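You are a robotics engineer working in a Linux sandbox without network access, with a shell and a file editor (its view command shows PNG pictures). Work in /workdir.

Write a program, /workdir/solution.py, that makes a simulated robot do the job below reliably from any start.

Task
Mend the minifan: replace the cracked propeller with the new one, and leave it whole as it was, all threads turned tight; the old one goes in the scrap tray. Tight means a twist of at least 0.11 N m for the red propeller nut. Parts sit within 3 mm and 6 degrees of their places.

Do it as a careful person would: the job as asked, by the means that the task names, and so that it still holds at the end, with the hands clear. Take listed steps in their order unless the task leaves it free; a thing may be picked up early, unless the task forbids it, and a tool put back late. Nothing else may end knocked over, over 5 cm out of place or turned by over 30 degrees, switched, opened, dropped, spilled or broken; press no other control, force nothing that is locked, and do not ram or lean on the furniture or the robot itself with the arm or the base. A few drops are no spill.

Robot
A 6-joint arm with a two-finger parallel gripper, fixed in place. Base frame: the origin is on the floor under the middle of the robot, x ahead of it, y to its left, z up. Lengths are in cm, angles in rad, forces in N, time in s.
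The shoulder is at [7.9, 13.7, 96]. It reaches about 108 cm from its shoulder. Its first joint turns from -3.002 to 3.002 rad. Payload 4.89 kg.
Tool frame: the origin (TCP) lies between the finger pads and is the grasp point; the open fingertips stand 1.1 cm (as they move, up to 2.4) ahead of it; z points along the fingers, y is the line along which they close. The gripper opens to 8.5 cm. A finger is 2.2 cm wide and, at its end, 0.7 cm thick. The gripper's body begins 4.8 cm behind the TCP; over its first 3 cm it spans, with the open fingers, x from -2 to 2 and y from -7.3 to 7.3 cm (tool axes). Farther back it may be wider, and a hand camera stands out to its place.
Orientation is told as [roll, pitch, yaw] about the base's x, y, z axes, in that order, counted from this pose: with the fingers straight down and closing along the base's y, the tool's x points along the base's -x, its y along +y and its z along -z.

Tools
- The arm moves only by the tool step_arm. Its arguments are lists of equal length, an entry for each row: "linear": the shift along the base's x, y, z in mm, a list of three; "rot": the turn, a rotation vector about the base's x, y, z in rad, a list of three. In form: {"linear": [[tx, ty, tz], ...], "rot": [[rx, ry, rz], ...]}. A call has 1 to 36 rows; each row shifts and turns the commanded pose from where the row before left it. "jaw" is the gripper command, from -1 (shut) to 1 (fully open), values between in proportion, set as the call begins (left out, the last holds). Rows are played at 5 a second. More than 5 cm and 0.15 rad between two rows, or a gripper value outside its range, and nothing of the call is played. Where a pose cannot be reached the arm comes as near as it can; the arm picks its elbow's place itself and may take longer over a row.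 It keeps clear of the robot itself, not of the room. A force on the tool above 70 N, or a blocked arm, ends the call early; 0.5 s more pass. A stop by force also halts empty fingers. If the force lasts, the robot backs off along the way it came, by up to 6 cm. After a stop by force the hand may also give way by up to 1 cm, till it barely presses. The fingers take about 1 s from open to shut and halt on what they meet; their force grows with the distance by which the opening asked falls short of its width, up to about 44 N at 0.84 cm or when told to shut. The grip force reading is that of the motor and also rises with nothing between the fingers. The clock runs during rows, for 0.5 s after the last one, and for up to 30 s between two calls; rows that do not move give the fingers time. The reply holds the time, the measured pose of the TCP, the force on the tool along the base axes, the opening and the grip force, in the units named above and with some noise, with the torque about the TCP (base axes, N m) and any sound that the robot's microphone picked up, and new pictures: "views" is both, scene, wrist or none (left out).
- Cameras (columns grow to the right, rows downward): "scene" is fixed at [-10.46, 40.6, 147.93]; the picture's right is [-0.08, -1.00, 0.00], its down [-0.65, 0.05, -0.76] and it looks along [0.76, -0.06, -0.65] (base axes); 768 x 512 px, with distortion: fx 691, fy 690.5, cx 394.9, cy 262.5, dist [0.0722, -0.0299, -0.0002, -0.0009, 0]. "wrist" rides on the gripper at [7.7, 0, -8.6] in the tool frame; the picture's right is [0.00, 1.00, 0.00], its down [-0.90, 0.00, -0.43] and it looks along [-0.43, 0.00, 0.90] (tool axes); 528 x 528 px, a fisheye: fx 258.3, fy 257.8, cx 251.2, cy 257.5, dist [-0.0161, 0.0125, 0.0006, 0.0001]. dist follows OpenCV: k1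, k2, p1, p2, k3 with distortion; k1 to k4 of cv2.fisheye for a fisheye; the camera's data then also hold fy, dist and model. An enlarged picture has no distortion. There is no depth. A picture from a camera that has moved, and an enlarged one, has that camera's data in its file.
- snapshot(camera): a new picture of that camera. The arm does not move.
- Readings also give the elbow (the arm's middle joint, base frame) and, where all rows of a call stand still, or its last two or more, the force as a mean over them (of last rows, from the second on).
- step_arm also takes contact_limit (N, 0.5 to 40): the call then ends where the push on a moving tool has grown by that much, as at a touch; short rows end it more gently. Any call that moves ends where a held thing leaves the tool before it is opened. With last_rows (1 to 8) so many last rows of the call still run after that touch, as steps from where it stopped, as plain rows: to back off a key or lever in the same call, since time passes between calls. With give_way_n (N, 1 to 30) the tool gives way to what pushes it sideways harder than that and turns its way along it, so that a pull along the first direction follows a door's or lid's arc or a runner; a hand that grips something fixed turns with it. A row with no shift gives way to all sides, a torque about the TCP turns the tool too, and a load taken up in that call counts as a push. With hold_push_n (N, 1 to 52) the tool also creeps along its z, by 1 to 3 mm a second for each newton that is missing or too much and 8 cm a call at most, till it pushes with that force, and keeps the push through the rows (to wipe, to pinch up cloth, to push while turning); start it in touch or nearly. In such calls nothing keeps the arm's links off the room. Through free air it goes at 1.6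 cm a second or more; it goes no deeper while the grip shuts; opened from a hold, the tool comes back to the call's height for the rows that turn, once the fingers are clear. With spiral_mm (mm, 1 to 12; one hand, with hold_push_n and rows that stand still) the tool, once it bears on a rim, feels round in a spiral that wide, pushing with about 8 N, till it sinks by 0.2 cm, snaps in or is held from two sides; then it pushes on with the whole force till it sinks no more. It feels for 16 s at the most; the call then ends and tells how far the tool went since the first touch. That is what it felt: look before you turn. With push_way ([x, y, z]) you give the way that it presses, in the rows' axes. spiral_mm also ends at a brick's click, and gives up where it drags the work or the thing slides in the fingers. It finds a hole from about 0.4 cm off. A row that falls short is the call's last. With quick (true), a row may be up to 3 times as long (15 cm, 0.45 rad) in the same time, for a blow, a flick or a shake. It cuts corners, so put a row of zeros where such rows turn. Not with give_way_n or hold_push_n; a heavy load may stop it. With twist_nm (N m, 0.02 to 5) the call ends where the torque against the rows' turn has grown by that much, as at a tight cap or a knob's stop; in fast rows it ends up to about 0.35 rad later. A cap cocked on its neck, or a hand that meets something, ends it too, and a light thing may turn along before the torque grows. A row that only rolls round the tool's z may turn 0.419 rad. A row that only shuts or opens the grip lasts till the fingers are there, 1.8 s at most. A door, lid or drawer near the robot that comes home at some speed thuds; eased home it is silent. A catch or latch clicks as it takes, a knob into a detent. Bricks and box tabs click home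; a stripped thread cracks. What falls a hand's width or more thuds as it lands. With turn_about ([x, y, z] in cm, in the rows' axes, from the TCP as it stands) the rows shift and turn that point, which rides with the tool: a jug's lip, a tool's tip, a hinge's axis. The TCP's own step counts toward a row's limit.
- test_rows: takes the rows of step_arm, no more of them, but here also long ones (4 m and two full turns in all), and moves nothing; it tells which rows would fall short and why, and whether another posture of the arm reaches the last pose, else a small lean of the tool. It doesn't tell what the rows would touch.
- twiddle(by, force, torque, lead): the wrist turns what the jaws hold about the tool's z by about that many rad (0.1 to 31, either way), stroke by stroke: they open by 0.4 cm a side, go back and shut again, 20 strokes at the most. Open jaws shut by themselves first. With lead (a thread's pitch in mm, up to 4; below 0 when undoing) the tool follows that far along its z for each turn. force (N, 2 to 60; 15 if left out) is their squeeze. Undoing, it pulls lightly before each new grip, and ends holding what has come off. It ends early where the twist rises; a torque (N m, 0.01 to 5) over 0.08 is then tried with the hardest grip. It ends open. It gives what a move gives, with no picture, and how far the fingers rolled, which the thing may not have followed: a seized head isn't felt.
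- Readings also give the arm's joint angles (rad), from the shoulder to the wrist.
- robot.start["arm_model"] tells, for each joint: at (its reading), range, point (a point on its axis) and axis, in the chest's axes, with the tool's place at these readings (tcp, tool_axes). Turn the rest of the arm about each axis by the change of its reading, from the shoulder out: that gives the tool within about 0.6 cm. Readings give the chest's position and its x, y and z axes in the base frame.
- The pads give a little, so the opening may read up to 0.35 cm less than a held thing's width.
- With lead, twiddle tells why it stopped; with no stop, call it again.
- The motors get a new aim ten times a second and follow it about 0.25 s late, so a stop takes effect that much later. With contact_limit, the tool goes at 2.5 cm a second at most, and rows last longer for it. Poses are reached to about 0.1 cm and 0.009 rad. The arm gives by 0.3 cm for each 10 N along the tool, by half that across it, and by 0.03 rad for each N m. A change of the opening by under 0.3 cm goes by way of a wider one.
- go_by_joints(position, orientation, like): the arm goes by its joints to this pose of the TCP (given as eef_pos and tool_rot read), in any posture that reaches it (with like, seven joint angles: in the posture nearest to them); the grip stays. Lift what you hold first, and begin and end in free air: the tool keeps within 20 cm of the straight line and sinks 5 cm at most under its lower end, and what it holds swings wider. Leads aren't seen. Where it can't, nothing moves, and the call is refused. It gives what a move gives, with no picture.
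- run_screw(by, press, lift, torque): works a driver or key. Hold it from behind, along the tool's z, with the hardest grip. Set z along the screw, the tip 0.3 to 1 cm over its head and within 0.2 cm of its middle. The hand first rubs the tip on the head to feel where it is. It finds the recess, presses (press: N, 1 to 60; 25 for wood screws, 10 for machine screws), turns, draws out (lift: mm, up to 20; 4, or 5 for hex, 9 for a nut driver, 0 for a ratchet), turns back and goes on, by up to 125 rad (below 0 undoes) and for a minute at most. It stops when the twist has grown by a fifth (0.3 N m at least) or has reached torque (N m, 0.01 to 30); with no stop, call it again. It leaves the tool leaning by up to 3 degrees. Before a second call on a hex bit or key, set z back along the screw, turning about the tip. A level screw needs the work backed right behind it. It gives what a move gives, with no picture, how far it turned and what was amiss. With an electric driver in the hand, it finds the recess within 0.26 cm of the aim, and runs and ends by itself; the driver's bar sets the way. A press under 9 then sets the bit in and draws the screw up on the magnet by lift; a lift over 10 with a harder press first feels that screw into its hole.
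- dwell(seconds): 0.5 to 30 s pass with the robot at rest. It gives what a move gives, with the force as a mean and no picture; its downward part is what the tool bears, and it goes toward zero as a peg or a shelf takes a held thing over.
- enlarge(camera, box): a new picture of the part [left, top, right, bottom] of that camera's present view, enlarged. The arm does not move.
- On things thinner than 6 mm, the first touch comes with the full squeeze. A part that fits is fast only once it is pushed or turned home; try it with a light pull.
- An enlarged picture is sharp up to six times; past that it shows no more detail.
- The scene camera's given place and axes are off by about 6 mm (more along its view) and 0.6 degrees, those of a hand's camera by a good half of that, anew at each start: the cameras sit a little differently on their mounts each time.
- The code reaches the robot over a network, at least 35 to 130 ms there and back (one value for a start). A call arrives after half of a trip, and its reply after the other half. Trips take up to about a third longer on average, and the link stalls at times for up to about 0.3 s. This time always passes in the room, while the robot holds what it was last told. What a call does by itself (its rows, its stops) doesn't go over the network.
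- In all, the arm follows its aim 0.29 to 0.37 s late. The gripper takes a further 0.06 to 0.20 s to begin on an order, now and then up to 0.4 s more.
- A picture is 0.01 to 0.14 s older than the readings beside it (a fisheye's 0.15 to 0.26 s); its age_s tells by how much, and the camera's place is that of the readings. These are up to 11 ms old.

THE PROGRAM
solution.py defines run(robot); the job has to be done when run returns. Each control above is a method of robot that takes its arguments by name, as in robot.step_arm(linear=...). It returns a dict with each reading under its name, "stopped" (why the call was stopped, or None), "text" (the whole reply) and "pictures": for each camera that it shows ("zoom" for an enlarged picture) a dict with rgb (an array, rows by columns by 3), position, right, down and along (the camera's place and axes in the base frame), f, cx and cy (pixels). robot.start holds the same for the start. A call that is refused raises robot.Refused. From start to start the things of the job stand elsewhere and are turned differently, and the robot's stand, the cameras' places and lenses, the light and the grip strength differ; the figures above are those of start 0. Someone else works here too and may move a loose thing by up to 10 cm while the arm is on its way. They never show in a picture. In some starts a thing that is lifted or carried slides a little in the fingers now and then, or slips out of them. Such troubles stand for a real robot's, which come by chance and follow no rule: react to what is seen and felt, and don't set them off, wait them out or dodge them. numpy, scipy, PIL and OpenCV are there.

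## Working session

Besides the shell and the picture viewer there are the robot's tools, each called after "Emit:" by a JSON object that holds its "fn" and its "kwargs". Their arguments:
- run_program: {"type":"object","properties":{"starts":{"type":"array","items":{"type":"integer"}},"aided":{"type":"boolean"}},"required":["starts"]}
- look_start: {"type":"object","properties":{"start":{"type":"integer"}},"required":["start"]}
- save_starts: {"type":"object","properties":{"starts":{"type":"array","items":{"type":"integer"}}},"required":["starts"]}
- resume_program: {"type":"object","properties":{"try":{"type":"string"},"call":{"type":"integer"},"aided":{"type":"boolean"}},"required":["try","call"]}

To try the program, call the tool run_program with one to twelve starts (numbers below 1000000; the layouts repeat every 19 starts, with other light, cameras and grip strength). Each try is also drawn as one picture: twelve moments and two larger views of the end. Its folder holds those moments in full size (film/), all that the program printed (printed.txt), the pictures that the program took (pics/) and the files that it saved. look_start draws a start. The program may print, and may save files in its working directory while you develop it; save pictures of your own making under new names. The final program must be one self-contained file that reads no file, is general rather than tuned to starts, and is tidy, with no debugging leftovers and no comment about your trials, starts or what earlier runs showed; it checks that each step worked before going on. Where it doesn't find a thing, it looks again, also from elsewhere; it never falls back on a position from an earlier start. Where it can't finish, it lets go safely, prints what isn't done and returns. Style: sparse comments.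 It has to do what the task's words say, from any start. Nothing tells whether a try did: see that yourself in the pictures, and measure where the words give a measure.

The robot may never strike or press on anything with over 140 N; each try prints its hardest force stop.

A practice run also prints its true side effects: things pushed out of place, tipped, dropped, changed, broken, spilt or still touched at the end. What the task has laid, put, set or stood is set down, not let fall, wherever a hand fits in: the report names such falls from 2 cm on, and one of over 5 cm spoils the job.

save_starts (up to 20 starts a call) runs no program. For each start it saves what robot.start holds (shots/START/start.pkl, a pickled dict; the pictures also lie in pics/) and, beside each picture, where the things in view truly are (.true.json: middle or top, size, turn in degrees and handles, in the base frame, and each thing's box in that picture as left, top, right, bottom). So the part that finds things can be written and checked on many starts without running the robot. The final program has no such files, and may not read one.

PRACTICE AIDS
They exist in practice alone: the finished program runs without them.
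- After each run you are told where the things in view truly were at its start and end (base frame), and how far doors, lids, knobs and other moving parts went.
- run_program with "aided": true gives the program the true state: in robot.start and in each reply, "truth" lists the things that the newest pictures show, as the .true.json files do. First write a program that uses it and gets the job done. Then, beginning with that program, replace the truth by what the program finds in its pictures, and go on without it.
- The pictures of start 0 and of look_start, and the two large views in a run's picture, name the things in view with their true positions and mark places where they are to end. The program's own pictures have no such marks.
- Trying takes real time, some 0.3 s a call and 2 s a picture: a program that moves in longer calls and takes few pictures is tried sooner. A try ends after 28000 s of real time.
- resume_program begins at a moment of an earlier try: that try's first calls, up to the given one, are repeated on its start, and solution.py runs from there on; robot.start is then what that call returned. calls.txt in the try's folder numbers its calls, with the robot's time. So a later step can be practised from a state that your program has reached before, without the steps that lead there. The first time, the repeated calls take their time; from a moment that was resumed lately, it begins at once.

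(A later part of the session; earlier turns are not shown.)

View /tmp/m1.png

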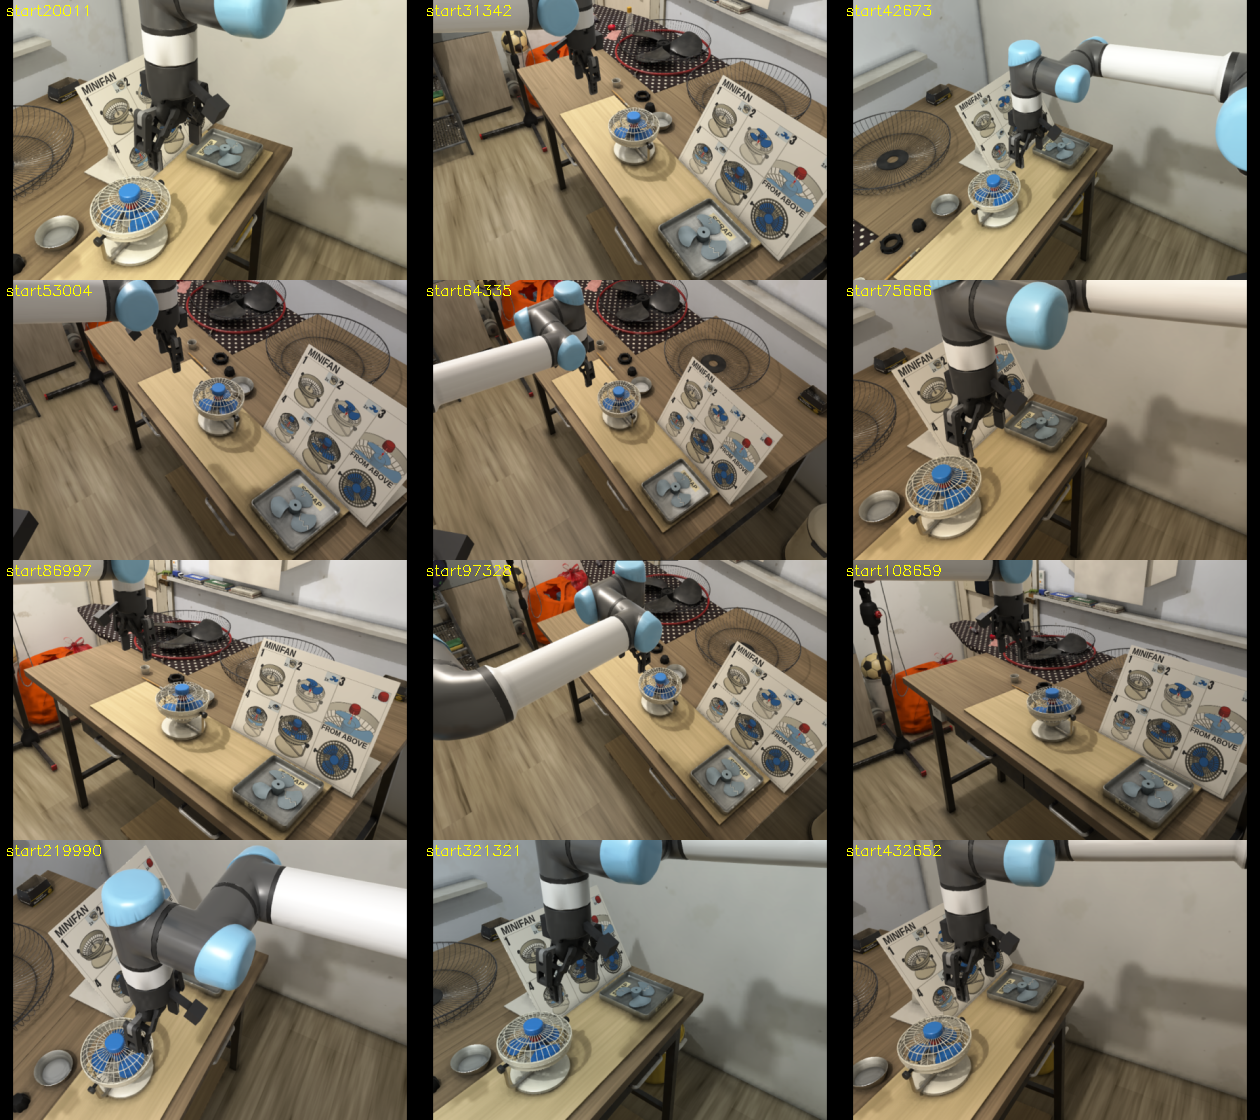

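```bash
cd /workdir; cmp solution.py dev2/final_035.py && echo same; wc -l solution.py; grep -nE "open\(|pickle|truth|imwrite|np\.load|np\.save|import " solution.py; echo; grep -n "#" solution.py | head -60; ls -d runs/035_* ; for d in runs/035_*; do echo "== $d"; cat $d/printed.txt; done
```

```text
same
1247 solution.py
2:from dataclasses import dataclass
4:import cv2
5:import numpy as np
6:from scipy import ndimage
7:from scipy.spatial.transform import Rotation

16:# ---------------------------------------------------------------- geometry
89:# ---------------------------------------------------------------- the things
90:# A shape's origin is the middle of its top. An edge point holds its place,
91:# its tangent and the normals of the two faces that meet there.
129:    edges: list             # pairs of a colour and edge points
130:    plan: list              # polygons of the view from above
131:    depth: float            # of that view under the top
134:    period: float = 0.0     # the turn after which it looks the same; 0 for round things
135:    width: float = 0.0      # between the fingers
136:    bites: tuple = (0, 0)   # how far the fingers can reach over its top and over its bottom
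137:    rests: tuple = (0,)     # the tilts at which it can lie, best first
201:# ---------------------------------------------------------------- pictures
229:        self.redness = np.tanh(0.25 - 6 * self.straw)       # saturates, since red fades on grazing faces
281:# Per colour: the least step of tint at an edge, where the tint sets in, and where it gives out.
285:# How far a fit may move a pose along and about three axes.
458:# ---------------------------------------------------------------- the arm
460:GIVE = 0.05             # cm for each N that the hand presses with
585:# ---------------------------------------------------------------- the job
587:SEATS = {GUARD: 3.2, NUT: 1.0, OLD: -0.9, NEW: -0.9}     # heights of the parts' tops over the shaft's tip
589:PIVOTS = 10.4           # the knobs of the fan's stand are this far from its axis
591:STROKE = 2.8            # the hand rolls this far to either side
592:LEANS = (-0.6, 0.95)    # the hand can lean this far about the fingers' line before it meets the board
593:TIGHT = 0.16            # N m; the task asks for 0.11 at least
594:PRESS = 10              # N; keeps the fan from rocking and turning along with the nut
596:ATTEMPTS = 10           # in a row without getting further
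622:        self.poses = {}                 # where the things lie, as far as known
623:        self.placed = set()             # the parts that are where they are to end
624:        self.misses = []                # the hand's poses in the grasps that have just failed
628:    # ------------------------------------------------------------ seeing
807:    # ------------------------------------------------------------ finding room
866:                # From below, only the pads' corners get past the blades to the hub.
911:    # ------------------------------------------------------------ handling
1107:    # ------------------------------------------------------------ the steps
runs/035_start108659
runs/035_start20011
runs/035_start219990
runs/035_start31342
runs/035_start321321
runs/035_start42673
runs/035_start432652
runs/035_start53004
runs/035_start64335
runs/035_start75666
runs/035_start86997
runs/035_start97328
== runs/035_start108659
Trying again: the guard is not where it was.
Trying again: the guard slipped out of the fingers.
Trying again: the guard hangs askew in the fingers.
Trying again: the guard slipped out of the fingers.
The minifan is mended.
== runs/035_start20011
Trying again: the guard slipped out of the fingers.
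The minifan is mended.
== runs/035_start219990
Trying again: the guard slipped out of the fingers.
The minifan is mended.
== runs/035_start31342
Trying again: the new propeller is not where it was.
Trying again: the new propeller slipped out of the fingers.
Trying again: the arm was stopped on its way.
The minifan is mended.
== runs/035_start321321
Trying again: the guard is not where it was.
Trying again: the guard hangs askew in the fingers.
The minifan is mended.
== runs/035_start42673
The minifan is mended.
== runs/035_start432652
The minifan is mended.
== runs/035_start53004
Trying again: the new propeller is not where it was.
The minifan is mended.
== runs/035_start64335
The minifan is mended.
== runs/035_start75666
The minifan is mended.
== runs/035_start86997
The minifan is mended.
== runs/035_start97328
Trying again: the nut is not where it was.
The minifan is mended.
```

```bash
cd /workdir; ls runs/035_start31342 runs/035_start75666; cut -c1-220 runs/035_start31342/calls.txt | sed -n 1,400p | grep -niE "stop|contact|left|slip" | head -40; echo; wc -l runs/035_start31342/calls.txt; sed -n 1,8p runs/035_start31342/calls.txt | cut -c1-250
```

```text
runs/035_start31342:
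calls.txt
film
film.png
pics
printed.txt
solution.py

runs/035_start75666:
calls.txt
film
film.png
pics
printed.txt
solution.py

276 runs/035_start31342/calls.txt
1 0.1 s snapshot
2 1.6 s step_arm
3 4.4 s step_arm
4 4.5 s snapshot
5 6.4 s step_arm
6 6.5 s snapshot
7 9.2 s step_arm
8 9.3 s enlarge
```

```bash
cd /workdir; sed -n 456,810p solution.py
```

```text
# ---------------------------------------------------------------- the arm

GIVE = 0.05             # cm for each N that the hand presses with


def hand_balls(opening):
    """Balls that enclose the hand, as places in its frame and radii."""
    side = [(x, opening / 2 + 0.35, 0.55 - finger_reach(opening), 0.55) for x in (-0.6, 0.6)]
    side = np.array([*side, (0, opening / 2 + 1.2, 1.6, 1.4), (0, 5.3, 5.2, 2.1)])
    body = [(0, 0, 9.5, 4.6), (-7.7, 0, 9.5, 3.4), (0, 0, 16, 5), (0, 0, 23, 6.5)]
    return np.vstack([side, side * [1, -1, 1, 1], body])


class Arm:
    """Moves the hand, whose frame has z up along the fingers and y across them."""

    def __init__(self, robot):
        self.robot, self.reading = robot, robot.start
        self.aim, self.doubt = self.pose, 1.0
        model = robot.start['arm_model']
        points, axes = np.array(model['point']), np.array(model['axis'])
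        self.pivot = points[0] + robot.start['chest position']
        self.aside = (points[6] - points[0]) @ axes[1]
        self.length = np.linalg.norm(np.cross(np.diff(points[[1, 3, 4]], axis=0), axes[1]), axis=1).sum()
        self.link = abs((points[6] - points[4]) @ axes[5])
        self.wrist = abs((points[5] - model['tcp']) @ axes[6])

    @property
    def pose(self):
        return Pose(self.reading['eef_pos'], Rotation.from_euler('xyz', self.reading['tool_rot']).as_matrix())

    @property
    def width(self):
        return self.reading['width']

    @property
    def twist(self):
        return self.reading['wrist_torque'][2]

    def heard(self, sound):
        return any(line.startswith('heard') and sound in line for line in self.reading['text'].splitlines())

    def bearing(self, places):
        """The yaw at which the last joint is in the middle of its range."""
        x, y, _ = np.moveaxis(places - self.pivot, -1, 0)
        return np.arctan2(y, x) - np.arcsin(self.aside / np.maximum(np.hypot(x, y), self.aside))

    def slack(self, places, axis=UP):
        """How much farther the arm could stretch."""
        wrists = places + self.wrist * axis
        out = heading(self.bearing(wrists))
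        slope = np.arctan2(out @ axis, axis[2])
        return self.length - np.hypot(np.sum((wrists - self.pivot) * out, -1) - self.link * np.cos(slope),
                                      wrists[..., 2] - self.pivot[2] + self.link * np.sin(slope))

    def within_reach(self, pose):
        place = pose.place.copy()
        while self.slack(place, pose.axis) < 0.15 and span(place, self.pivot) > 40:
            place -= 0.1 * unit(flat(place - self.pivot))
        return Pose(place, pose.turn)

    def follow(self, path, **options):
        """Goes through poses, one a row; tells whether it came to the end."""
        for first in range(0, len(path), 36):
            poses = [self.aim, *path[first:first + 36]]
            self.reading = self.robot.step_arm(
                linear=[(10 * (b.place - a.place)).tolist() for a, b in zip(poses, poses[1:])],
                rot=[Rotation.from_matrix(b.turn @ a.turn.T).as_rotvec().tolist() for a, b in zip(poses, poses[1:])],
                **options)
            self.update_aim(poses[0], poses[-1], 'hold_push_n' in options)
            if self.reading['stopped']:
                return False
        return True

    def update_aim(self, start, end, creeps):
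        """Keeps track of the commanded pose, to which the rows are relative; the readings scatter about it."""
        measured, stopped = self.pose, self.reading['stopped'] or ''
        if "row's line" in stopped:
            way = unit(end.place - start.place)
            end, self.doubt = Pose(start.place + way * (way @ (measured.place - start.place)), start.turn), 0.5
        elif stopped or 'out of reach' in self.reading['text']:
            end, self.doubt = measured, 0.5
        elif creeps:
            sunk = end.axis @ (end.place - measured.place + GIVE * np.array(self.reading['wrist_force']))
            end, self.doubt = end.shifted(-sunk * end.axis), 1.0
        elif np.linalg.norm(self.reading['wrist_force']) < 2:
            gain = self.doubt / (self.doubt + 1)
            turn = Rotation.from_matrix(measured.turn @ end.turn.T).as_rotvec()
            end = Pose(end.place + gain * (measured.place - end.place), turned(gain * turn) @ end.turn)
            self.doubt = gain + 0.01
        self.aim = end

    def move(self, goal, step=4.5, rest=0, **options):
        start, goal = self.aim, self.within_reach(goal)
        ends = np.array([[*pose.place, self.bearing(pose.place) + wrap(pose.yaw - self.bearing(pose.place)), *pose.lean]
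                         for pose in (start, goal)])
        change = ends[1] - ends[0]
        count = int(max(np.linalg.norm(change[:3]) / step, (abs(change[3]) + np.linalg.norm(change[4:])) / 0.14)) + 1
        path = [Pose.of(row[:3], row[3], row[4:]) for row in np.linspace(*ends, count + 1)[1:]]
        return self.follow(path + [goal] * rest, **options)

    def shift(self, vector, step=4.5, **options):
        return self.move(self.aim.shifted(vector), step, **options)

    def spin(self, angle, step, pitch=0.0, press=0.0, about=None, **options):
        """Turns about the hand's own axis or that of another pose, along a thread and pressing on it."""
        about = about or self.aim
        grip = about.inverse() @ self.aim
        path = [about @ Pose.of(UP * pitch * turn / (2 * np.pi), turn) @ grip
                for turn in np.linspace(0, angle, int(abs(angle) / step) + 2)]
        pressed = [pose.shifted(-UP * GIVE * press) for pose in path]
        arrived = self.follow([*pressed, path[-1]] if press else path[1:], **options)
        self.doubt = 1.0 if press else self.doubt
        return arrived

    def roll_to(self, angle):
        """Rolls the hand to that angle from the middle of the last joint's range."""
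        self.spin(angle + self.reading['joint angles'][6], 0.4)

    def grip(self, opening):
        self.follow([self.aim], jaw=jaw(opening))


def jaw(opening):
    return float(np.clip(opening / 4.25 - 1, -1, 1))


# ---------------------------------------------------------------- the job

SEATS = {GUARD: 3.2, NUT: 1.0, OLD: -0.9, NEW: -0.9}     # heights of the parts' tops over the shaft's tip
THREAD, PITCH = 0.6, 0.1
PIVOTS = 10.4           # the knobs of the fan's stand are this far from its axis
TRAY_FLOOR = 0.4
STROKE = 2.8            # the hand rolls this far to either side
LEANS = (-0.6, 0.95)    # the hand can lean this far about the fingers' line before it meets the board
TIGHT = 0.16            # N m; the task asks for 0.11 at least
PRESS = 10              # N; keeps the fan from rocking and turning along with the nut
WIDE = 8.5
ATTEMPTS = 10           # in a row without getting further


def opening_for(shape):
    return shape.width + 1.6


def grip_on(shape, bite, tip=0.0):
    """The hand's pose in the frame of a thing that it holds, tipped about the fingers' line."""
    return Pose(-UP * bite) @ tipped(tip) @ Pose(UP * (finger_reach(shape.width) - max(abs(tip) - LEANS[1], 0)))


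def best_rest(shape, in_hand):
    """The best tilt at which the hand can lay a thing down (inf for none), and the hand's lean for it."""
    angle = np.arctan2(in_hand.axis[0], in_hand.axis[2])
    for rest in shape.rests:
        if LEANS[0] - 0.1 < wrap(rest - angle) < LEANS[1] + 0.1:
            return abs(rest), np.clip(wrap(rest - angle), *LEANS)
    return np.inf, np.clip(-angle, *LEANS)


class Job:
    def __init__(self, robot):
        self.robot, self.arm = robot, Arm(robot)
        self.tuning = Tuning(np.zeros(6))
        self.first_view = View(robot.start['pictures']['wrist'], self.tuning, self.arm.pose)
        self.poses = {}                 # where the things lie, as far as known
        self.placed = set()             # the parts that are where they are to end
        self.misses = []                # the hand's poses in the grasps that have just failed
        self.load = self.in_hand = None
        self.board = self.halves = self.clutter = self.fan = self.blades = None

    # ------------------------------------------------------------ seeing

    def look(self, place=None, radius=np.inf, past_load=True):
        """A wrist picture, enlarged around a place where that much fits in."""
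        hand, first = self.arm.pose, self.first_view
        point = first.hand(hand.local(hand.place if place is None else place))
        half = max(44, first.picture['f'] * (radius + 1) / np.linalg.norm(point - first.camera.place))
        if half > 150:
            picture = self.robot.snapshot(camera='wrist')['pictures']['wrist']
        else:
            middle = np.clip(first.project(point), half, len(first.light) - half)
            box = [int(edge) for edge in (*(middle - half), *(middle + half))]
            picture = self.robot.enlarge(camera='wrist', box=box)['pictures']['zoom']
        load = (self.load, hand @ self.in_hand) if self.load and past_load else None
        return View(picture, self.tuning, hand, self.arm.width, load)

    def over(self, place, height, turn=0.0, lean=0.0):
        """The hand's pose over a place, turned from its easiest yaw and leaning about the fingers' line."""
        return Pose.of(flat(place) + UP * height, self.arm.bearing(place) + turn) @ tipped(lean)

    def knob_guesses(self):
        """Places that look like the guard's knob: in the scene camera's picture, then all around."""
        height = self.first_view.hand.place[2]
        view = View(self.robot.snapshot(camera='scene')['pictures']['scene'], Tuning(np.zeros(6)))
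        for bearing in (0.0, 0.9, 0.0, -0.9, None):
            guesses = candidates([view], GUARD, self.arm.pivot + [25, 0, 0], 100, np.arange(45, height, 3), 12)
            fits = ranked(fit([view], GUARD, guess, STANDING, 1.0) for guess in guesses)
            yield from (pose.place for pose, support in fits[:2] if support > 0.3)
            if bearing is not None:
                self.arm.move(self.over(self.arm.pivot + 55 * heading(bearing), height), rest=3)
                view = self.look()

    def find_guard(self):
        """Finds the guard from above; gives its pose and the last picture."""
        for guess in self.knob_guesses():
            height, views = max(self.first_view.hand.place[2], guess[2] + 20), []
            self.arm.shift(UP * (height - self.arm.aim.place[2]), jaw=jaw(WIDE))
            out = heading(self.arm.bearing(guess))
            for offset in (12 * np.cross(out, UP) - 8 * out, -3 * out):
                self.arm.move(self.over(guess + offset, height), rest=3)
                views.append(self.look())
            for pose in candidates(views, GUARD, guess, 18, np.arange(guess[2] - 15, height - 5)):
                pose, support = fit(views, GUARD, pose, STANDING, 1.0)
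                if support > 0.55:
                    return pose, views[-1]
        raise Mishap('the fan is not found')

    def survey(self):
        guard, overview = self.find_guard()
        knob = guard.place
        around = np.array([circle(radius) for radius in (14, 17, 20)]) + knob - UP * (SEATS[GUARD] + FAN.height)
        self.tuning.wood = np.nanmedian(overview.sample(overview.blueness, around))
        self.tuning.blue = np.nanmedian(overview.sample(overview.blueness, circle(1)[None] + knob))
        views = []
        for rise, turn, lean in ((12, 0, 0), (4.5, 1.5, 0.4), (4.5, 1.5, -0.25), (4.5, 0, 0), (4.5, -1.5, -0.25),
                                 (4.5, -1.5, 0.4)):
            self.arm.move(self.over(knob, knob[2] + rise, turn, lean), rest=4)
            views.append(self.look(knob, KNOB.radius))
            knob = fit(views[-1:], KNOB, Pose(knob), LYING, 1.5)[0].place
        knob, quality = calibrate(views, knob)
        if quality < 0.6:
            self.tuning.mount = np.zeros(6)
            raise Mishap('the pictures of the knob do not agree')
        self.fan = knob - UP * SEATS[GUARD]
        self.poses = {shape: Pose(self.fan + UP * SEATS[shape]) for shape in (GUARD, NUT)}
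        self.board, self.halves, self.clutter = find_board(overview, self.fan)
        for shape in (NEW, TRAY):
            pose, support = self.spot_on_board([overview], shape)
            if support > 0.55:
                self.note(shape, pose)

    def note(self, shape, pose):
        """Keeps a thing's pose; its place no longer counts as clutter."""
        self.poses[shape] = pose
        self.clutter = self.clutter[span(self.clutter, pose.place) > shape.radius + 1.5]

    def guesses(self, views, shape, heights):
        """Upright poses near the board that look like a thing, with its bottom at some heights over it."""
        found = candidates(views, shape, self.board.place, self.halves[0] + 15,
                           self.board.place[2] + shape.height + np.array(heights), 5)
        margin = 0 if shape is TRAY else 12
        return [pose for pose in found if abs(self.board.local(pose.place)[1]) < self.halves[1] + margin][:3]

    def spot_on_board(self, views, shape):
        fits = [fit(views, shape, guess, LYING, 1.2) for guess in self.guesses(views, shape, [0])]
        return ranked([*fits, (None, 0)])[0]

    def close_views(self, shape, pose):
        views = []
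        for turn in (-0.7, 0.7):
            self.travel(self.over(pose.place, max(self.ceiling, pose(shape.points)[:, 2].max() + 6), turn))
            views.append(self.look(pose.place, shape.radius + 2))
        return views

    def inspect(self, shape, guess):
        """Fits a thing's whole pose to close views."""
        views = self.close_views(shape, guess)
        pose, support = fit_any_way_up(views, shape, guess)
        if shape is NUT and support > 0.5 and not self.on_shaft(pose):
            pose, support = fit(views, NUT, self.tell_ends(pose), LOOSE, 1.0)
        rest = min(np.abs(shape.rests), key=lambda tilt: abs(tilt - pose.tilt))
        resting = fit(views, shape, shape.rolled(pose, pose.yaw, rest * unit(pose.lean)), STANDING, 0.6)
        return resting if abs(rest - pose.tilt) < 0.4 and resting[1] > support - 0.08 else (pose, support)

    def tell_ends(self, pose):
        """Looks for the nut's hole, since its outline hardly tells top from bottom."""
        bearing = self.arm.bearing(pose.place)
        end = max(pose, NUT.flipped(pose), key=lambda end: end.axis @ (3 * UP - heading(bearing)))
        x, y, _ = 0.05 * heading(bearing) - end.axis
        place = end.place + 0.7 * (self.ceiling - end.place[2]) * end.axis
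        self.travel(Pose.of(flat(place) + UP * self.ceiling, np.arctan2(y, x)), WIDE)
        return NUT.flipped(end) if shows_hole(self.look(end.place, NUT.radius), end) else end

    def sweep(self):
        """Looks from several places along the board; gives the views so far from the second on."""
        views, height = [], max(self.ceiling, self.fan[2] + 16)
        self.lift(max(height - self.arm.aim.place[2], 0))
        stations = self.board(np.outer([-0.6, -0.2, 0.2, 0.6], [self.halves[0], 0, 0]))
        for station in sorted(stations, key=lambda place: span(place, self.arm.aim.place)):
            self.travel(self.over(station - 3 * heading(self.arm.bearing(station)), height), WIDE)
            views.append(self.look())
            if len(views) > 1:
                yield views

    def search(self, shape):
        tried = []
        for views in self.sweep():
            fan, support = self.spot_on_board(views, FAN)
            if support > 0.4:
                self.move_fan(fan.place, 0 if shape is FAN else 0.6)
            if shape in (FAN, TRAY):
                pose, support = self.spot_on_board(views, shape)
                if support > 0.5:
                    return pose
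                continue
            tops = self.fan[2] + shape.height + np.arange(-7.5, 2, 1.5)
            guesses = [*self.guesses(views, shape, [-1, 0.5, 2]),
                       *candidates(views, shape, self.fan, PIVOTS + shape.radius, tops, 2)]
            for guess, support in ranked(fit_any_way_up(views, shape, guess) for guess in guesses):
                if support > 0.4 and all(span(guess.place, place) > 1.5 for place in tried):
                    tried.append(guess.place)
                    pose, support = self.inspect(shape, guess)
                    if support > 0.58:
                        return pose
        raise Mishap(f'the {shape.name} is not found')

    def pose_of(self, shape):
        if shape not in self.poses:
            self.note(shape, self.search(shape))
        return self.poses[shape]

    def confirm(self, shape):
        """Looks from here whether a thing is still where it was, and refines its pose."""
        pose = self.poses.pop(shape)
        pose, support = fit([self.look(pose(-UP * shape.depth), shape.radius + 0.3)], shape, pose, LYING, 1.0)
        if support < 0.5:
            raise Mishap(f'the {shape.name} is not where it was')
        self.poses[shape] = pose
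        return pose

    def move_fan(self, place, noise):
        """Takes note of a new place of the fan and of what is on its shaft."""
        shift = flat(place - self.fan)
        if np.linalg.norm(shift) > noise:
            self.poses = {shape: pose.shifted(shift * self.on_shaft(pose)) for shape, pose in self.poses.items()}
            self.fan = self.fan + shift

    def confirm_fan(self):
        for _ in range(2):
            self.travel(self.over(self.fan, self.ceiling), WIDE)
            pose, support = fit([self.look()], FAN, Pose(self.fan), LYING, 1.2)
            if support > 0.35:
                return self.move_fan(pose.place, 0.15)
            self.search(FAN)
        raise Mishap('the fan is not seen well')

    def on_shaft(self, pose):
        return span(pose.place, self.fan) < 0.8 and pose.tilt < 0.3 and pose.place[2] > self.fan[2] - 2

    # ------------------------------------------------------------ finding room

    @property
    def ceiling(self):
```

```bash
cd /workdir; sed -n 810,1247p solution.py
```

```text
    def ceiling(self):
        """The height at which the hand and its load pass over everything."""
        top = max([self.fan[2] + SEATS[NUT], *(pose(shape.points)[:, 2].max() for shape, pose in self.poses.items())])
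        hang = -(self.in_hand(self.load.points) @ self.arm.aim.turn[2]).min() if self.load else 0
        return max(self.fan[2] + 7.3, top + max(hang + 0.8, 3.9))

    def posts(self, besides):
        """The things around as upright posts: the middle of the top and a radius."""
        pivots = np.outer([-1, 1], self.board.turn[:, 0]) * (PIVOTS - 0.6)
        groups = [(circle(8.2, 72) + self.fan - UP * 0.6, 0.35), (pivots + self.fan - UP, 1.2), ([self.fan], 0.4),
                  ([self.fan - UP * 3.6], 2.7), ([self.fan - UP * 9.7], 7.5)]
        for shape, pose in self.poses.items():
            if shape is not besides:
                groups += [(pose(shape.points), 0.2), ([pose(-UP * shape.height)], 0.6 * shape.radius)]
        return np.vstack([np.c_[places, np.full(len(places), radius)] for places, radius in groups])

    def from_back(self, places):
        """How far some places are in front of the board's far edge."""
        return self.halves[1] + self.board.local(places)[:, 1] * np.sign(self.board.local(self.arm.pivot)[1])

    def clearance(self, hand, shape, posts):
        """The hand's least distance, on its way in, from the posts, the board and whatever stands behind it."""
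        balls = hand_balls(opening_for(shape))
        balls = np.vstack([balls + [0, 0, back, 0] for back in (0, 1.5, 3)])
        centres, radii = hand(balls[:, :3]), balls[:, 3]
        offsets = centres[:, None] - posts[:, :3]
        aside = np.maximum(span(offsets, 0) - posts[:, 3], 0)
        up = centres[:, 2] - self.board.place[2]
        behind, floor = self.from_back(centres) + 4 + 0.3 * up, np.where(radii > 1, up, np.inf)
        return np.min([np.hypot(aside, np.maximum(offsets[..., 2], 0)).min(1), behind, floor] - radii)

    def easiest(self, shape, hands, costs):
        """Of several poses, the one where the hand has room, is within reach, and is least rolled and tilted."""
        posts = self.posts(shape)
        room = np.array([min(self.clearance(hand, shape, posts), 1.2) for hand in hands])
        slack = np.array([self.arm.slack(hand(UP * 3), hand.axis) for hand in hands])
        roll = np.abs([wrap(hand.yaw - self.arm.bearing(hand.place)) for hand in hands])
        costs = (np.array(costs) - room - 15 * np.minimum(np.minimum(room, slack), 0) + 0.25 * roll + 9 * (roll > 2.6)
                 + 1.5 * np.square([hand.tilt for hand in hands]))
        best = np.argmin(costs)
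        if min(room[best], slack[best]) < -0.6:
            raise Mishap(f'the hand cannot get at the {shape.name}')
        return hands[best]

    def turns_about(self, pose):
        bearing = self.arm.bearing(pose.place)
        return [Pose.of(pose.place, bearing + turn, pose.lean) for turn in np.arange(-16, 16) * np.pi / 16]

    def grips(self, shape, pose):
        """The hand's poses that would hold a thing, each with a cost."""
        for end, bite in zip((pose, shape.flipped(pose)), shape.bites):
            for tip in (0, -0.3, 0.3, -0.45, 0.45, -0.6, 0.6, 0.8, 0.95, -1.3, 1.3, -1.6, 1.6):
                depth, cost = bite - 0.9 * abs(np.sin(tip)), min(1.5 * tip ** 2, 1.4) + 0.6 * (tip != 0)
                yield from ((turn @ grip_on(shape, depth, tip), cost) for turn in self.turns_about(end) if depth > 0.28)
        if shape.period:
            for yaw in shape.yaws(shape.period):
                # From below, only the pads' corners get past the blades to the hub.
                end = shape.flipped(pose @ Pose.of(-0.75 * heading(yaw), yaw))
                yield from ((end @ Pose.of(np.zeros(3), half) @ grip_on(shape, 0.7), 0) for half in (0, np.pi))

    def hand_on(self, shape, pose):
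        """The best way to take a thing as it lies."""
        hands, costs = [], []
        for hand, cost in self.grips(shape, pose):
            rest, _ = best_rest(shape, hand.inverse() @ pose)
            if hand.tilt < 1.1 and rest < np.inf:
                misses = sum(span(hand.place, miss.place) < 1.5 and np.sum(hand.turn * miss.turn) > 2.7
                             for miss in self.misses)
                hands.append(hand)
                costs.append(cost + 3 * rest + 3 * misses)
        if not hands:
            raise Mishap(f'the {shape.name} lies so that it cannot be taken')
        return self.easiest(shape, hands, costs)

    def hand_for(self, spot):
        """The hand's pose that lays the load on a spot: the guard unturned, a nut on its side top toward the arm."""
        lean = tipped(best_rest(self.load, self.in_hand)[1])
        points = (lean @ self.in_hand)(self.load.points)
        grip = lean.shifted(-flat(points.mean(0)) - UP * points[:, 2].min())
        hands, out = [turn @ grip for turn in self.turns_about(Pose(spot))], heading(self.arm.bearing(spot))
        costs = [abs(pose.yaw) if self.load is GUARD else 3 * max(pose.axis @ out, -0.3)
                 for pose in (hand @ self.in_hand for hand in hands)]
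        return self.easiest(self.load, hands, costs)

    def room_at(self, shape, spots):
        """How clear of the board's edge and of other things a thing is at some spots."""
        posts = np.vstack([self.posts(shape), np.c_[self.clutter, np.zeros(len(self.clutter))], [*self.fan, PIVOTS]])
        needed = np.maximum(shape.radius, np.where(posts[:, 2] > self.board.place[2] + 7, 4.5, 3))
        return np.min([np.min(self.halves - np.abs(self.board.local(spots)[:, :2]), 1) - 2 - 0.35 * shape.radius,
                       self.from_back(spots) - shape.radius - 1,
                       np.min(span(spots[:, None], posts[:, :3]) - posts[:, 3] - needed, 1),
                       self.arm.slack(flat(spots) + UP * (self.fan[2] + 7.3)) + 0.5], 0)

    def free_spot(self, shape):
        spots = ground(self.board.place, self.halves[0], 0.7, self.board.place[2]).reshape(-1, 3)
        spots = spots[np.abs(self.board.local(spots)[:, 1]) < self.halves[1]]
        room = self.room_at(shape, spots)
        if room.max() < -3:
            raise Mishap(f'there is no room for the {shape.name}')
        return spots[np.argmax(np.minimum(room, 4) - 0.02 * span(spots, self.arm.aim.place))]

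    # ------------------------------------------------------------ handling

    def check_load(self):
        if self.load and self.arm.width < self.load.width - 0.9:
            shape, self.load = self.load, None
            raise Mishap(f'the {shape.name} slipped out of the fingers')

    def go(self, goal, step=4.5, **options):
        """Moves the hand; tells whether it came there without a touch."""
        arrived = self.arm.move(goal, step, **options)
        self.check_load()
        if not arrived and 'contact_limit' not in options:
            raise Mishap('the arm was stopped on its way')
        return arrived

    def lift(self, height, step=4.5, **options):
        return self.go(self.arm.aim.shifted(UP * height), step, **options)

    def travel(self, goal, opening=None):
        """Goes over the top of everything to a pose and comes to rest there."""
        options = {} if self.load or opening is None else {'jaw': jaw(opening)}
        height = max(self.ceiling, goal.place[2])
        if span(goal.place, self.arm.aim.place) > 1:
            if self.arm.aim.place[2] < self.ceiling - 0.3:
                self.lift(self.ceiling - self.arm.aim.place[2])
            if goal.place[2] < height - 0.3:
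                self.go(goal.shifted(UP * (height - goal.place[2])), rest=1, **options)
        if goal.place[2] > self.ceiling - 0.3:
            self.go(goal, rest=3, **options)
        elif not self.go(goal, rest=3, contact_limit=10, **options):
            self.lift(2)
            raise Mishap('the hand met something on its way down')

    def grasp(self, shape):
        for _ in range(3):
            pose = self.pose_of(shape)
            hand = self.hand_on(shape, pose)
            self.misses.append(hand)
            self.travel(hand @ Pose(UP * 3), opening_for(shape))
            if span(self.confirm(shape).place, pose.place) < 0.7:
                break
        seen = self.poses.pop(shape)
        hand = hand.shifted(seen.place - pose.place)
        self.go(hand @ Pose(UP * 2.2))
        if not self.go(hand, 0.5, contact_limit=6) and hand.local(self.arm.pose.place)[2] > 0.25:
            self.go(hand @ Pose(UP * 3))
            raise Mishap(f'the fingers met something over the {shape.name}')
        self.arm.grip(0)
        self.load, self.in_hand = shape, self.arm.pose.inverse() @ seen
        self.in_hand.place[1] = 0
        if abs(self.arm.width - shape.width) > 0.4:
            self.release()
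            del self.poses[shape]
            raise Mishap(f'the fingers missed the {shape.name}')
        self.misses = []

    def check_slide(self):
        """Looks at the load and takes note if it has swung or slid in the fingers."""
        hand = self.arm.pose
        known = hand @ self.in_hand
        view = self.look(known.place, self.load.radius, past_load=False)
        swings = [hand @ Pose(self.in_hand.place) @ tipped(angle) @ Pose(np.zeros(3), self.in_hand.turn)
                  for angle in (0, -0.3, 0.3, -0.6, 0.6)]
        slid, support = fit([view], self.load, known, SLID, 0.8, hand.turn)
        swung, better = ranked(fit([view], self.load, swing, SWUNG, 0.8, hand.turn) for swing in swings)[0]
        if self.load is not NUT and better > max(support + 0.08, 0.6) and swung.axis @ known.axis < np.cos(0.08):
            self.in_hand = hand.inverse() @ swung
        elif support > 0.5 and np.linalg.norm(slid.place - known.place) > 0.15:
            self.in_hand = hand.inverse() @ slid

    def release(self):
        shape, self.load = self.load, None
        self.poses[shape] = self.arm.pose @ self.in_hand
        self.arm.grip(opening_for(shape))
        self.go(self.arm.aim @ Pose(UP * 3), rest=3)

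    def pull_is_resisted(self):
        """Pulls lightly at the load; comes back if it holds."""
        start = self.arm.aim
        resisted = not self.lift(0.6, 0.1, rest=2, contact_limit=3)
        if resisted:
            self.go(start)
        return resisted

    def regrip_nut(self, roll, height):
        """Takes the nut on the shaft anew, with the hand rolled that far and the nut's top at that height."""
        hand = Pose.of(flat(self.fan) + UP * height, self.arm.aim.yaw) @ grip_on(NUT, NUT.bites[0])
        self.arm.grip(opening_for(NUT))
        self.arm.move(hand)
        self.arm.roll_to(roll)
        self.arm.grip(0)
        self.in_hand = Pose(UP * (height - self.arm.pose.place[2]))
        self.check_load()

    def unscrew(self):
        top = self.arm.pose(self.in_hand.place)
        self.move_fan(top, 0)
        for stroke in range(12):
            self.regrip_nut(-STROKE, top[2] + min(stroke * PITCH * STROKE / np.pi, THREAD))
            loosened = 0 if stroke else 1.0
            if loosened:
                self.arm.spin(loosened, 0.08, press=PRESS)
            self.arm.spin(2 * STROKE - loosened, 0.4, PITCH, PRESS)
            if not self.pull_is_resisted():
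                return
        self.release()
        raise Mishap('the nut does not come off')

    def fetch(self, shape):
        """Takes a thing and lifts it clear."""
        self.grasp(shape)
        pose = self.arm.pose @ self.in_hand
        points = pose(shape.points)
        overlap = PIVOTS + 1 - np.min(span(points, self.fan), initial=np.inf, where=points[:, 2] < self.fan[2])
        if self.on_shaft(pose):
            if shape is NUT:
                self.unscrew()
            self.lift(4.2 if shape.period else 1.6, 0.6)
        elif overlap > 0 and span(pose.place, self.fan) > FAN.radius:
            self.lift(0.6)
            self.go(self.arm.aim.shifted(overlap * unit(flat(pose.place - self.fan)) + UP * min(overlap, 2)), 1)
        self.lift(max(self.ceiling - self.arm.aim.place[2], 0), 3)

    def set_down(self, spot, anyhow=False):
        """Lowers the load till it bears on something, and lets go unless that is in the way."""
        self.travel(self.hand_for(spot).shifted(UP * 3.5))
        self.check_slide()
        shape, hand = self.load, self.hand_for(spot)
        self.go(hand.shifted(UP * 3.2))
        touched = not (self.go(hand.shifted(UP * 0.8), 0.5, contact_limit=5) and self.lift(-3, 0.2, contact_limit=4))
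        if not touched or not anyhow and self.arm.pose.place[2] > hand.place[2] + 1 + 0.1 * shape.radius:
            self.clutter = np.vstack([self.clutter, spot])
            raise Mishap(f'the {shape.name} did not come to stand where it should')
        self.release()
        self.poses[shape] = hand @ self.in_hand
        self.confirm(shape)

    def put_aside(self, shape):
        pose = self.pose_of(shape)
        if pose.tilt > 0.15 or self.room_at(shape, pose.place[None])[0] < -2:
            self.fetch(shape)
            self.set_down(self.free_spot(shape))

    def bring_to_fan(self, shape, turn=0.0):
        """Holds a part just over the fan, on its axis."""
        self.fetch(shape)
        self.require_upright()
        across = heading(self.arm.bearing(self.fan) + np.pi / 2)
        across *= np.sign(across @ (self.arm.aim.place - self.fan) + 1e-6)
        self.travel(self.over(self.fan + across * (FAN.radius + shape.radius + 1), self.ceiling))
        fan, support = fit([self.look()], FAN, Pose(self.fan), LYING, 1.2)
        if support < 0.3 or span(fan.place, self.fan) > 0.6:
            raise Mishap('the fan is not where it was')
        top = self.fan + UP * (shape.height + (1.7 if shape is GUARD else 1.2))
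        for last in (False, True):
            yaw = self.arm.bearing(self.fan) + self.in_hand.yaw + turn
            if shape is NEW:
                yaw += wrap(self.blades - yaw, shape.period)
            elif shape is GUARD:
                yaw -= np.clip(wrap(yaw), -STROKE, STROKE)
            hand = Pose.of(top, yaw) @ self.in_hand.inverse()
            self.travel(hand)
            if not last:
                self.check_slide()
                self.require_upright()
        return hand

    def require_upright(self):
        if self.in_hand.tilt > 0.06:
            raise Mishap(f'the {self.load.name} hangs askew in the fingers')

    def gap(self):
        """How far the load is over its seat."""
        return self.arm.pose(self.in_hand.place)[2] - self.fan[2] - SEATS[self.load]

    def lower(self, hand, gap, step, force):
        """Lowers the load along the axis to that gap; tells whether it touched on the way."""
        drop = hand(self.in_hand.place)[2] - self.fan[2] - SEATS[self.load] - gap
        return not self.go(hand.shifted(-UP * drop), step, contact_limit=force)

    def feel_for_shaft(self):
        self.arm.follow([self.arm.aim] * 3, hold_push_n=6, spiral_mm=4)
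        self.check_load()

    def confirm_seated(self, shape, leeway):
        """Checks from two sides that a part sits upright on the fan's axis at its height."""
        seat = Pose.of(self.fan + UP * SEATS[shape], self.poses.pop(shape).yaw)
        pose, support = self.inspect(shape, seat)
        self.confirm_fan()
        if support > 0.5:
            self.poses[shape] = pose
        if (support < 0.5 or pose.tilt > 0.1 or span(pose.place, self.fan) > 0.35
                or abs(pose.place[2] - seat.place[2]) > leeway):
            raise Mishap(f'the {shape.name} is not on its seat')
        self.placed.add(shape)

    # ------------------------------------------------------------ the steps

    def nut_at_hand(self):
        """Whether the nut is seen, and has not fallen in among the blades."""
        try:
            pose = self.pose_of(NUT)
        except Mishap:
            return False
        return self.on_shaft(pose) or span(pose.place, self.fan) > FAN.radius or pose.place[2] < self.fan[2] - 6

    def rescue_nut(self):
        if span(self.pose_of(NEW).place, self.fan) < FAN.radius:
            self.placed.discard(NEW)
            self.put_aside(NEW)
        self.put_aside(NUT)

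    def uncover_old(self):
        self.put_aside(GUARD)
        if self.nut_at_hand():
            self.put_aside(NUT)
        self.confirm_fan()
        view, seat = self.look(self.fan, OLD.radius), self.fan + UP * SEATS[OLD]
        self.poses[OLD], _ = ranked(fit([view], OLD, Pose.of(seat, yaw), LYING, 1.0) for yaw in OLD.yaws(0.2))[0]
        self.blades = self.poses[OLD].yaw

    def scrap_old(self):
        tray = self.pose_of(TRAY).place
        self.fetch(OLD)
        self.travel(self.over(tray + 4 * heading(self.arm.bearing(tray)), self.ceiling))
        self.set_down(flat(self.confirm(TRAY).place) + UP * (self.board.place[2] + TRAY_FLOOR))
        self.placed.add(OLD)

    def mount_new(self):
        hand = self.bring_to_fan(NEW)
        touched = self.lower(hand, -0.8, 0.3, 6)
        if self.gap() > 0.7:
            self.feel_for_shaft()
            touched = self.lower(self.arm.aim, -0.8, 0.3, 8)
        if not touched or self.gap() > 0.7:
            raise Mishap('the new propeller does not slide onto the shaft')
        self.release()
        self.confirm_seated(NEW, 0.3)

    def start_nut(self):
        hand = self.bring_to_fan(NUT, STROKE)
        self.lower(hand, -0.3, 0.1, 3)
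        for feel in (False, True):
            if feel:
                self.lift(-1.2, 0.1, contact_limit=3)
                self.arm.spin(2 * STROKE, 0.14, about=self.arm.aim @ self.in_hand)
                self.feel_for_shaft()
            self.arm.spin(-2 * STROKE, 0.14, about=self.arm.aim @ self.in_hand, hold_push_n=4, twist_nm=0.12)
            if self.pull_is_resisted():
                self.release()
                self.poses[NUT] = Pose(self.fan + UP * (SEATS[NUT] + THREAD - PITCH))
                return self.move_fan(self.confirm(NUT).place, 0)
        raise Mishap('the nut does not catch the thread')

    def snug(self):
        """Turns on in small steps while the twist grows; tells whether the nut got tight."""
        twists = [0] * 6
        self.arm.shift(-UP * GIVE * PRESS)
        while self.arm.reading['joint angles'][6] < STROKE + 0.1 and np.mean(twists[-6:]) < TIGHT:
            if len(twists) > 28 or len(twists) > 13 and np.mean(twists[-4:]) < 0.06:
                break
            self.arm.spin(-0.03, 0.1)
            twists.append(self.arm.twist)
        self.arm.shift(UP * GIVE * PRESS)
        return np.mean(twists[-6:]) >= TIGHT

    def tighten_nut(self):
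        self.grasp(NUT)
        for _ in range(12):
            self.regrip_nut(STROKE, self.fan[2] + SEATS[NUT] + 0.15)
            if not self.arm.spin(-2 * STROKE, 0.2, PITCH, PRESS, twist_nm=0.09) and self.snug():
                self.release()
                return self.confirm_seated(NUT, 0.3)
        self.release()
        raise Mishap('the nut does not get tight')

    def mount_guard(self):
        hand = self.bring_to_fan(GUARD)
        self.lower(hand, -0.6, 0.15, 12)
        if self.gap() > 0.7 or not (self.arm.heard('snap') or self.pull_is_resisted()):
            raise Mishap('the guard does not snap onto the fan')
        self.release()
        self.confirm_seated(GUARD, 0.25)

    def free_hand(self):
        if self.load:
            self.set_down(self.free_spot(self.load), anyhow=True)

    def mend(self):
        """Does what is left of the job."""
        self.free_hand()
        if self.board is None:
            self.survey()
        if self.blades is None:
            self.uncover_old()
        if OLD not in self.placed:
            self.scrap_old()
        if not self.nut_at_hand():
            self.rescue_nut()
        if NEW not in self.placed:
            self.pose_of(NEW)
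            self.confirm_fan()
            self.mount_new()
        if NUT not in self.placed:
            self.start_nut()
            self.tighten_nut()
        if GUARD not in self.placed:
            self.mount_guard()

    def withdraw(self):
        """Sets down what the hand still holds, at worst right below, and takes the hand away."""
        self.persist(self.free_hand)
        if self.load:
            self.lift(self.board.place[2] - self.arm.aim.place[2], 0.4, contact_limit=4)
            self.release()
        if self.board is not None:
            self.travel(self.over(self.fan - 15 * heading(self.arm.bearing(self.fan)), self.ceiling + 12), WIDE)

    def persist(self, action):
        """Repeats an action till it goes through, or gets no further."""
        failures = []
        while failures.count(len(self.placed)) < ATTEMPTS:
            try:
                return action()
            except (Mishap, ValueError, self.robot.Refused) as mishap:
                print(f'Trying again: {mishap}.')
                failures.append(len(self.placed))


def run(robot):
    job = Job(robot)
    job.persist(job.mend)
    job.persist(job.withdraw)
    aims = {OLD: 'the cracked propeller is not in the scrap tray', NEW: 'the new propeller is not on',
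            NUT: 'the nut is not tight', GUARD: 'the guard is not on'}
    undone = [words for shape, words in aims.items() if shape not in job.placed]
    print(f"Not done: {'; '.join(undone)}." if undone else 'The minifan is mended.')
```

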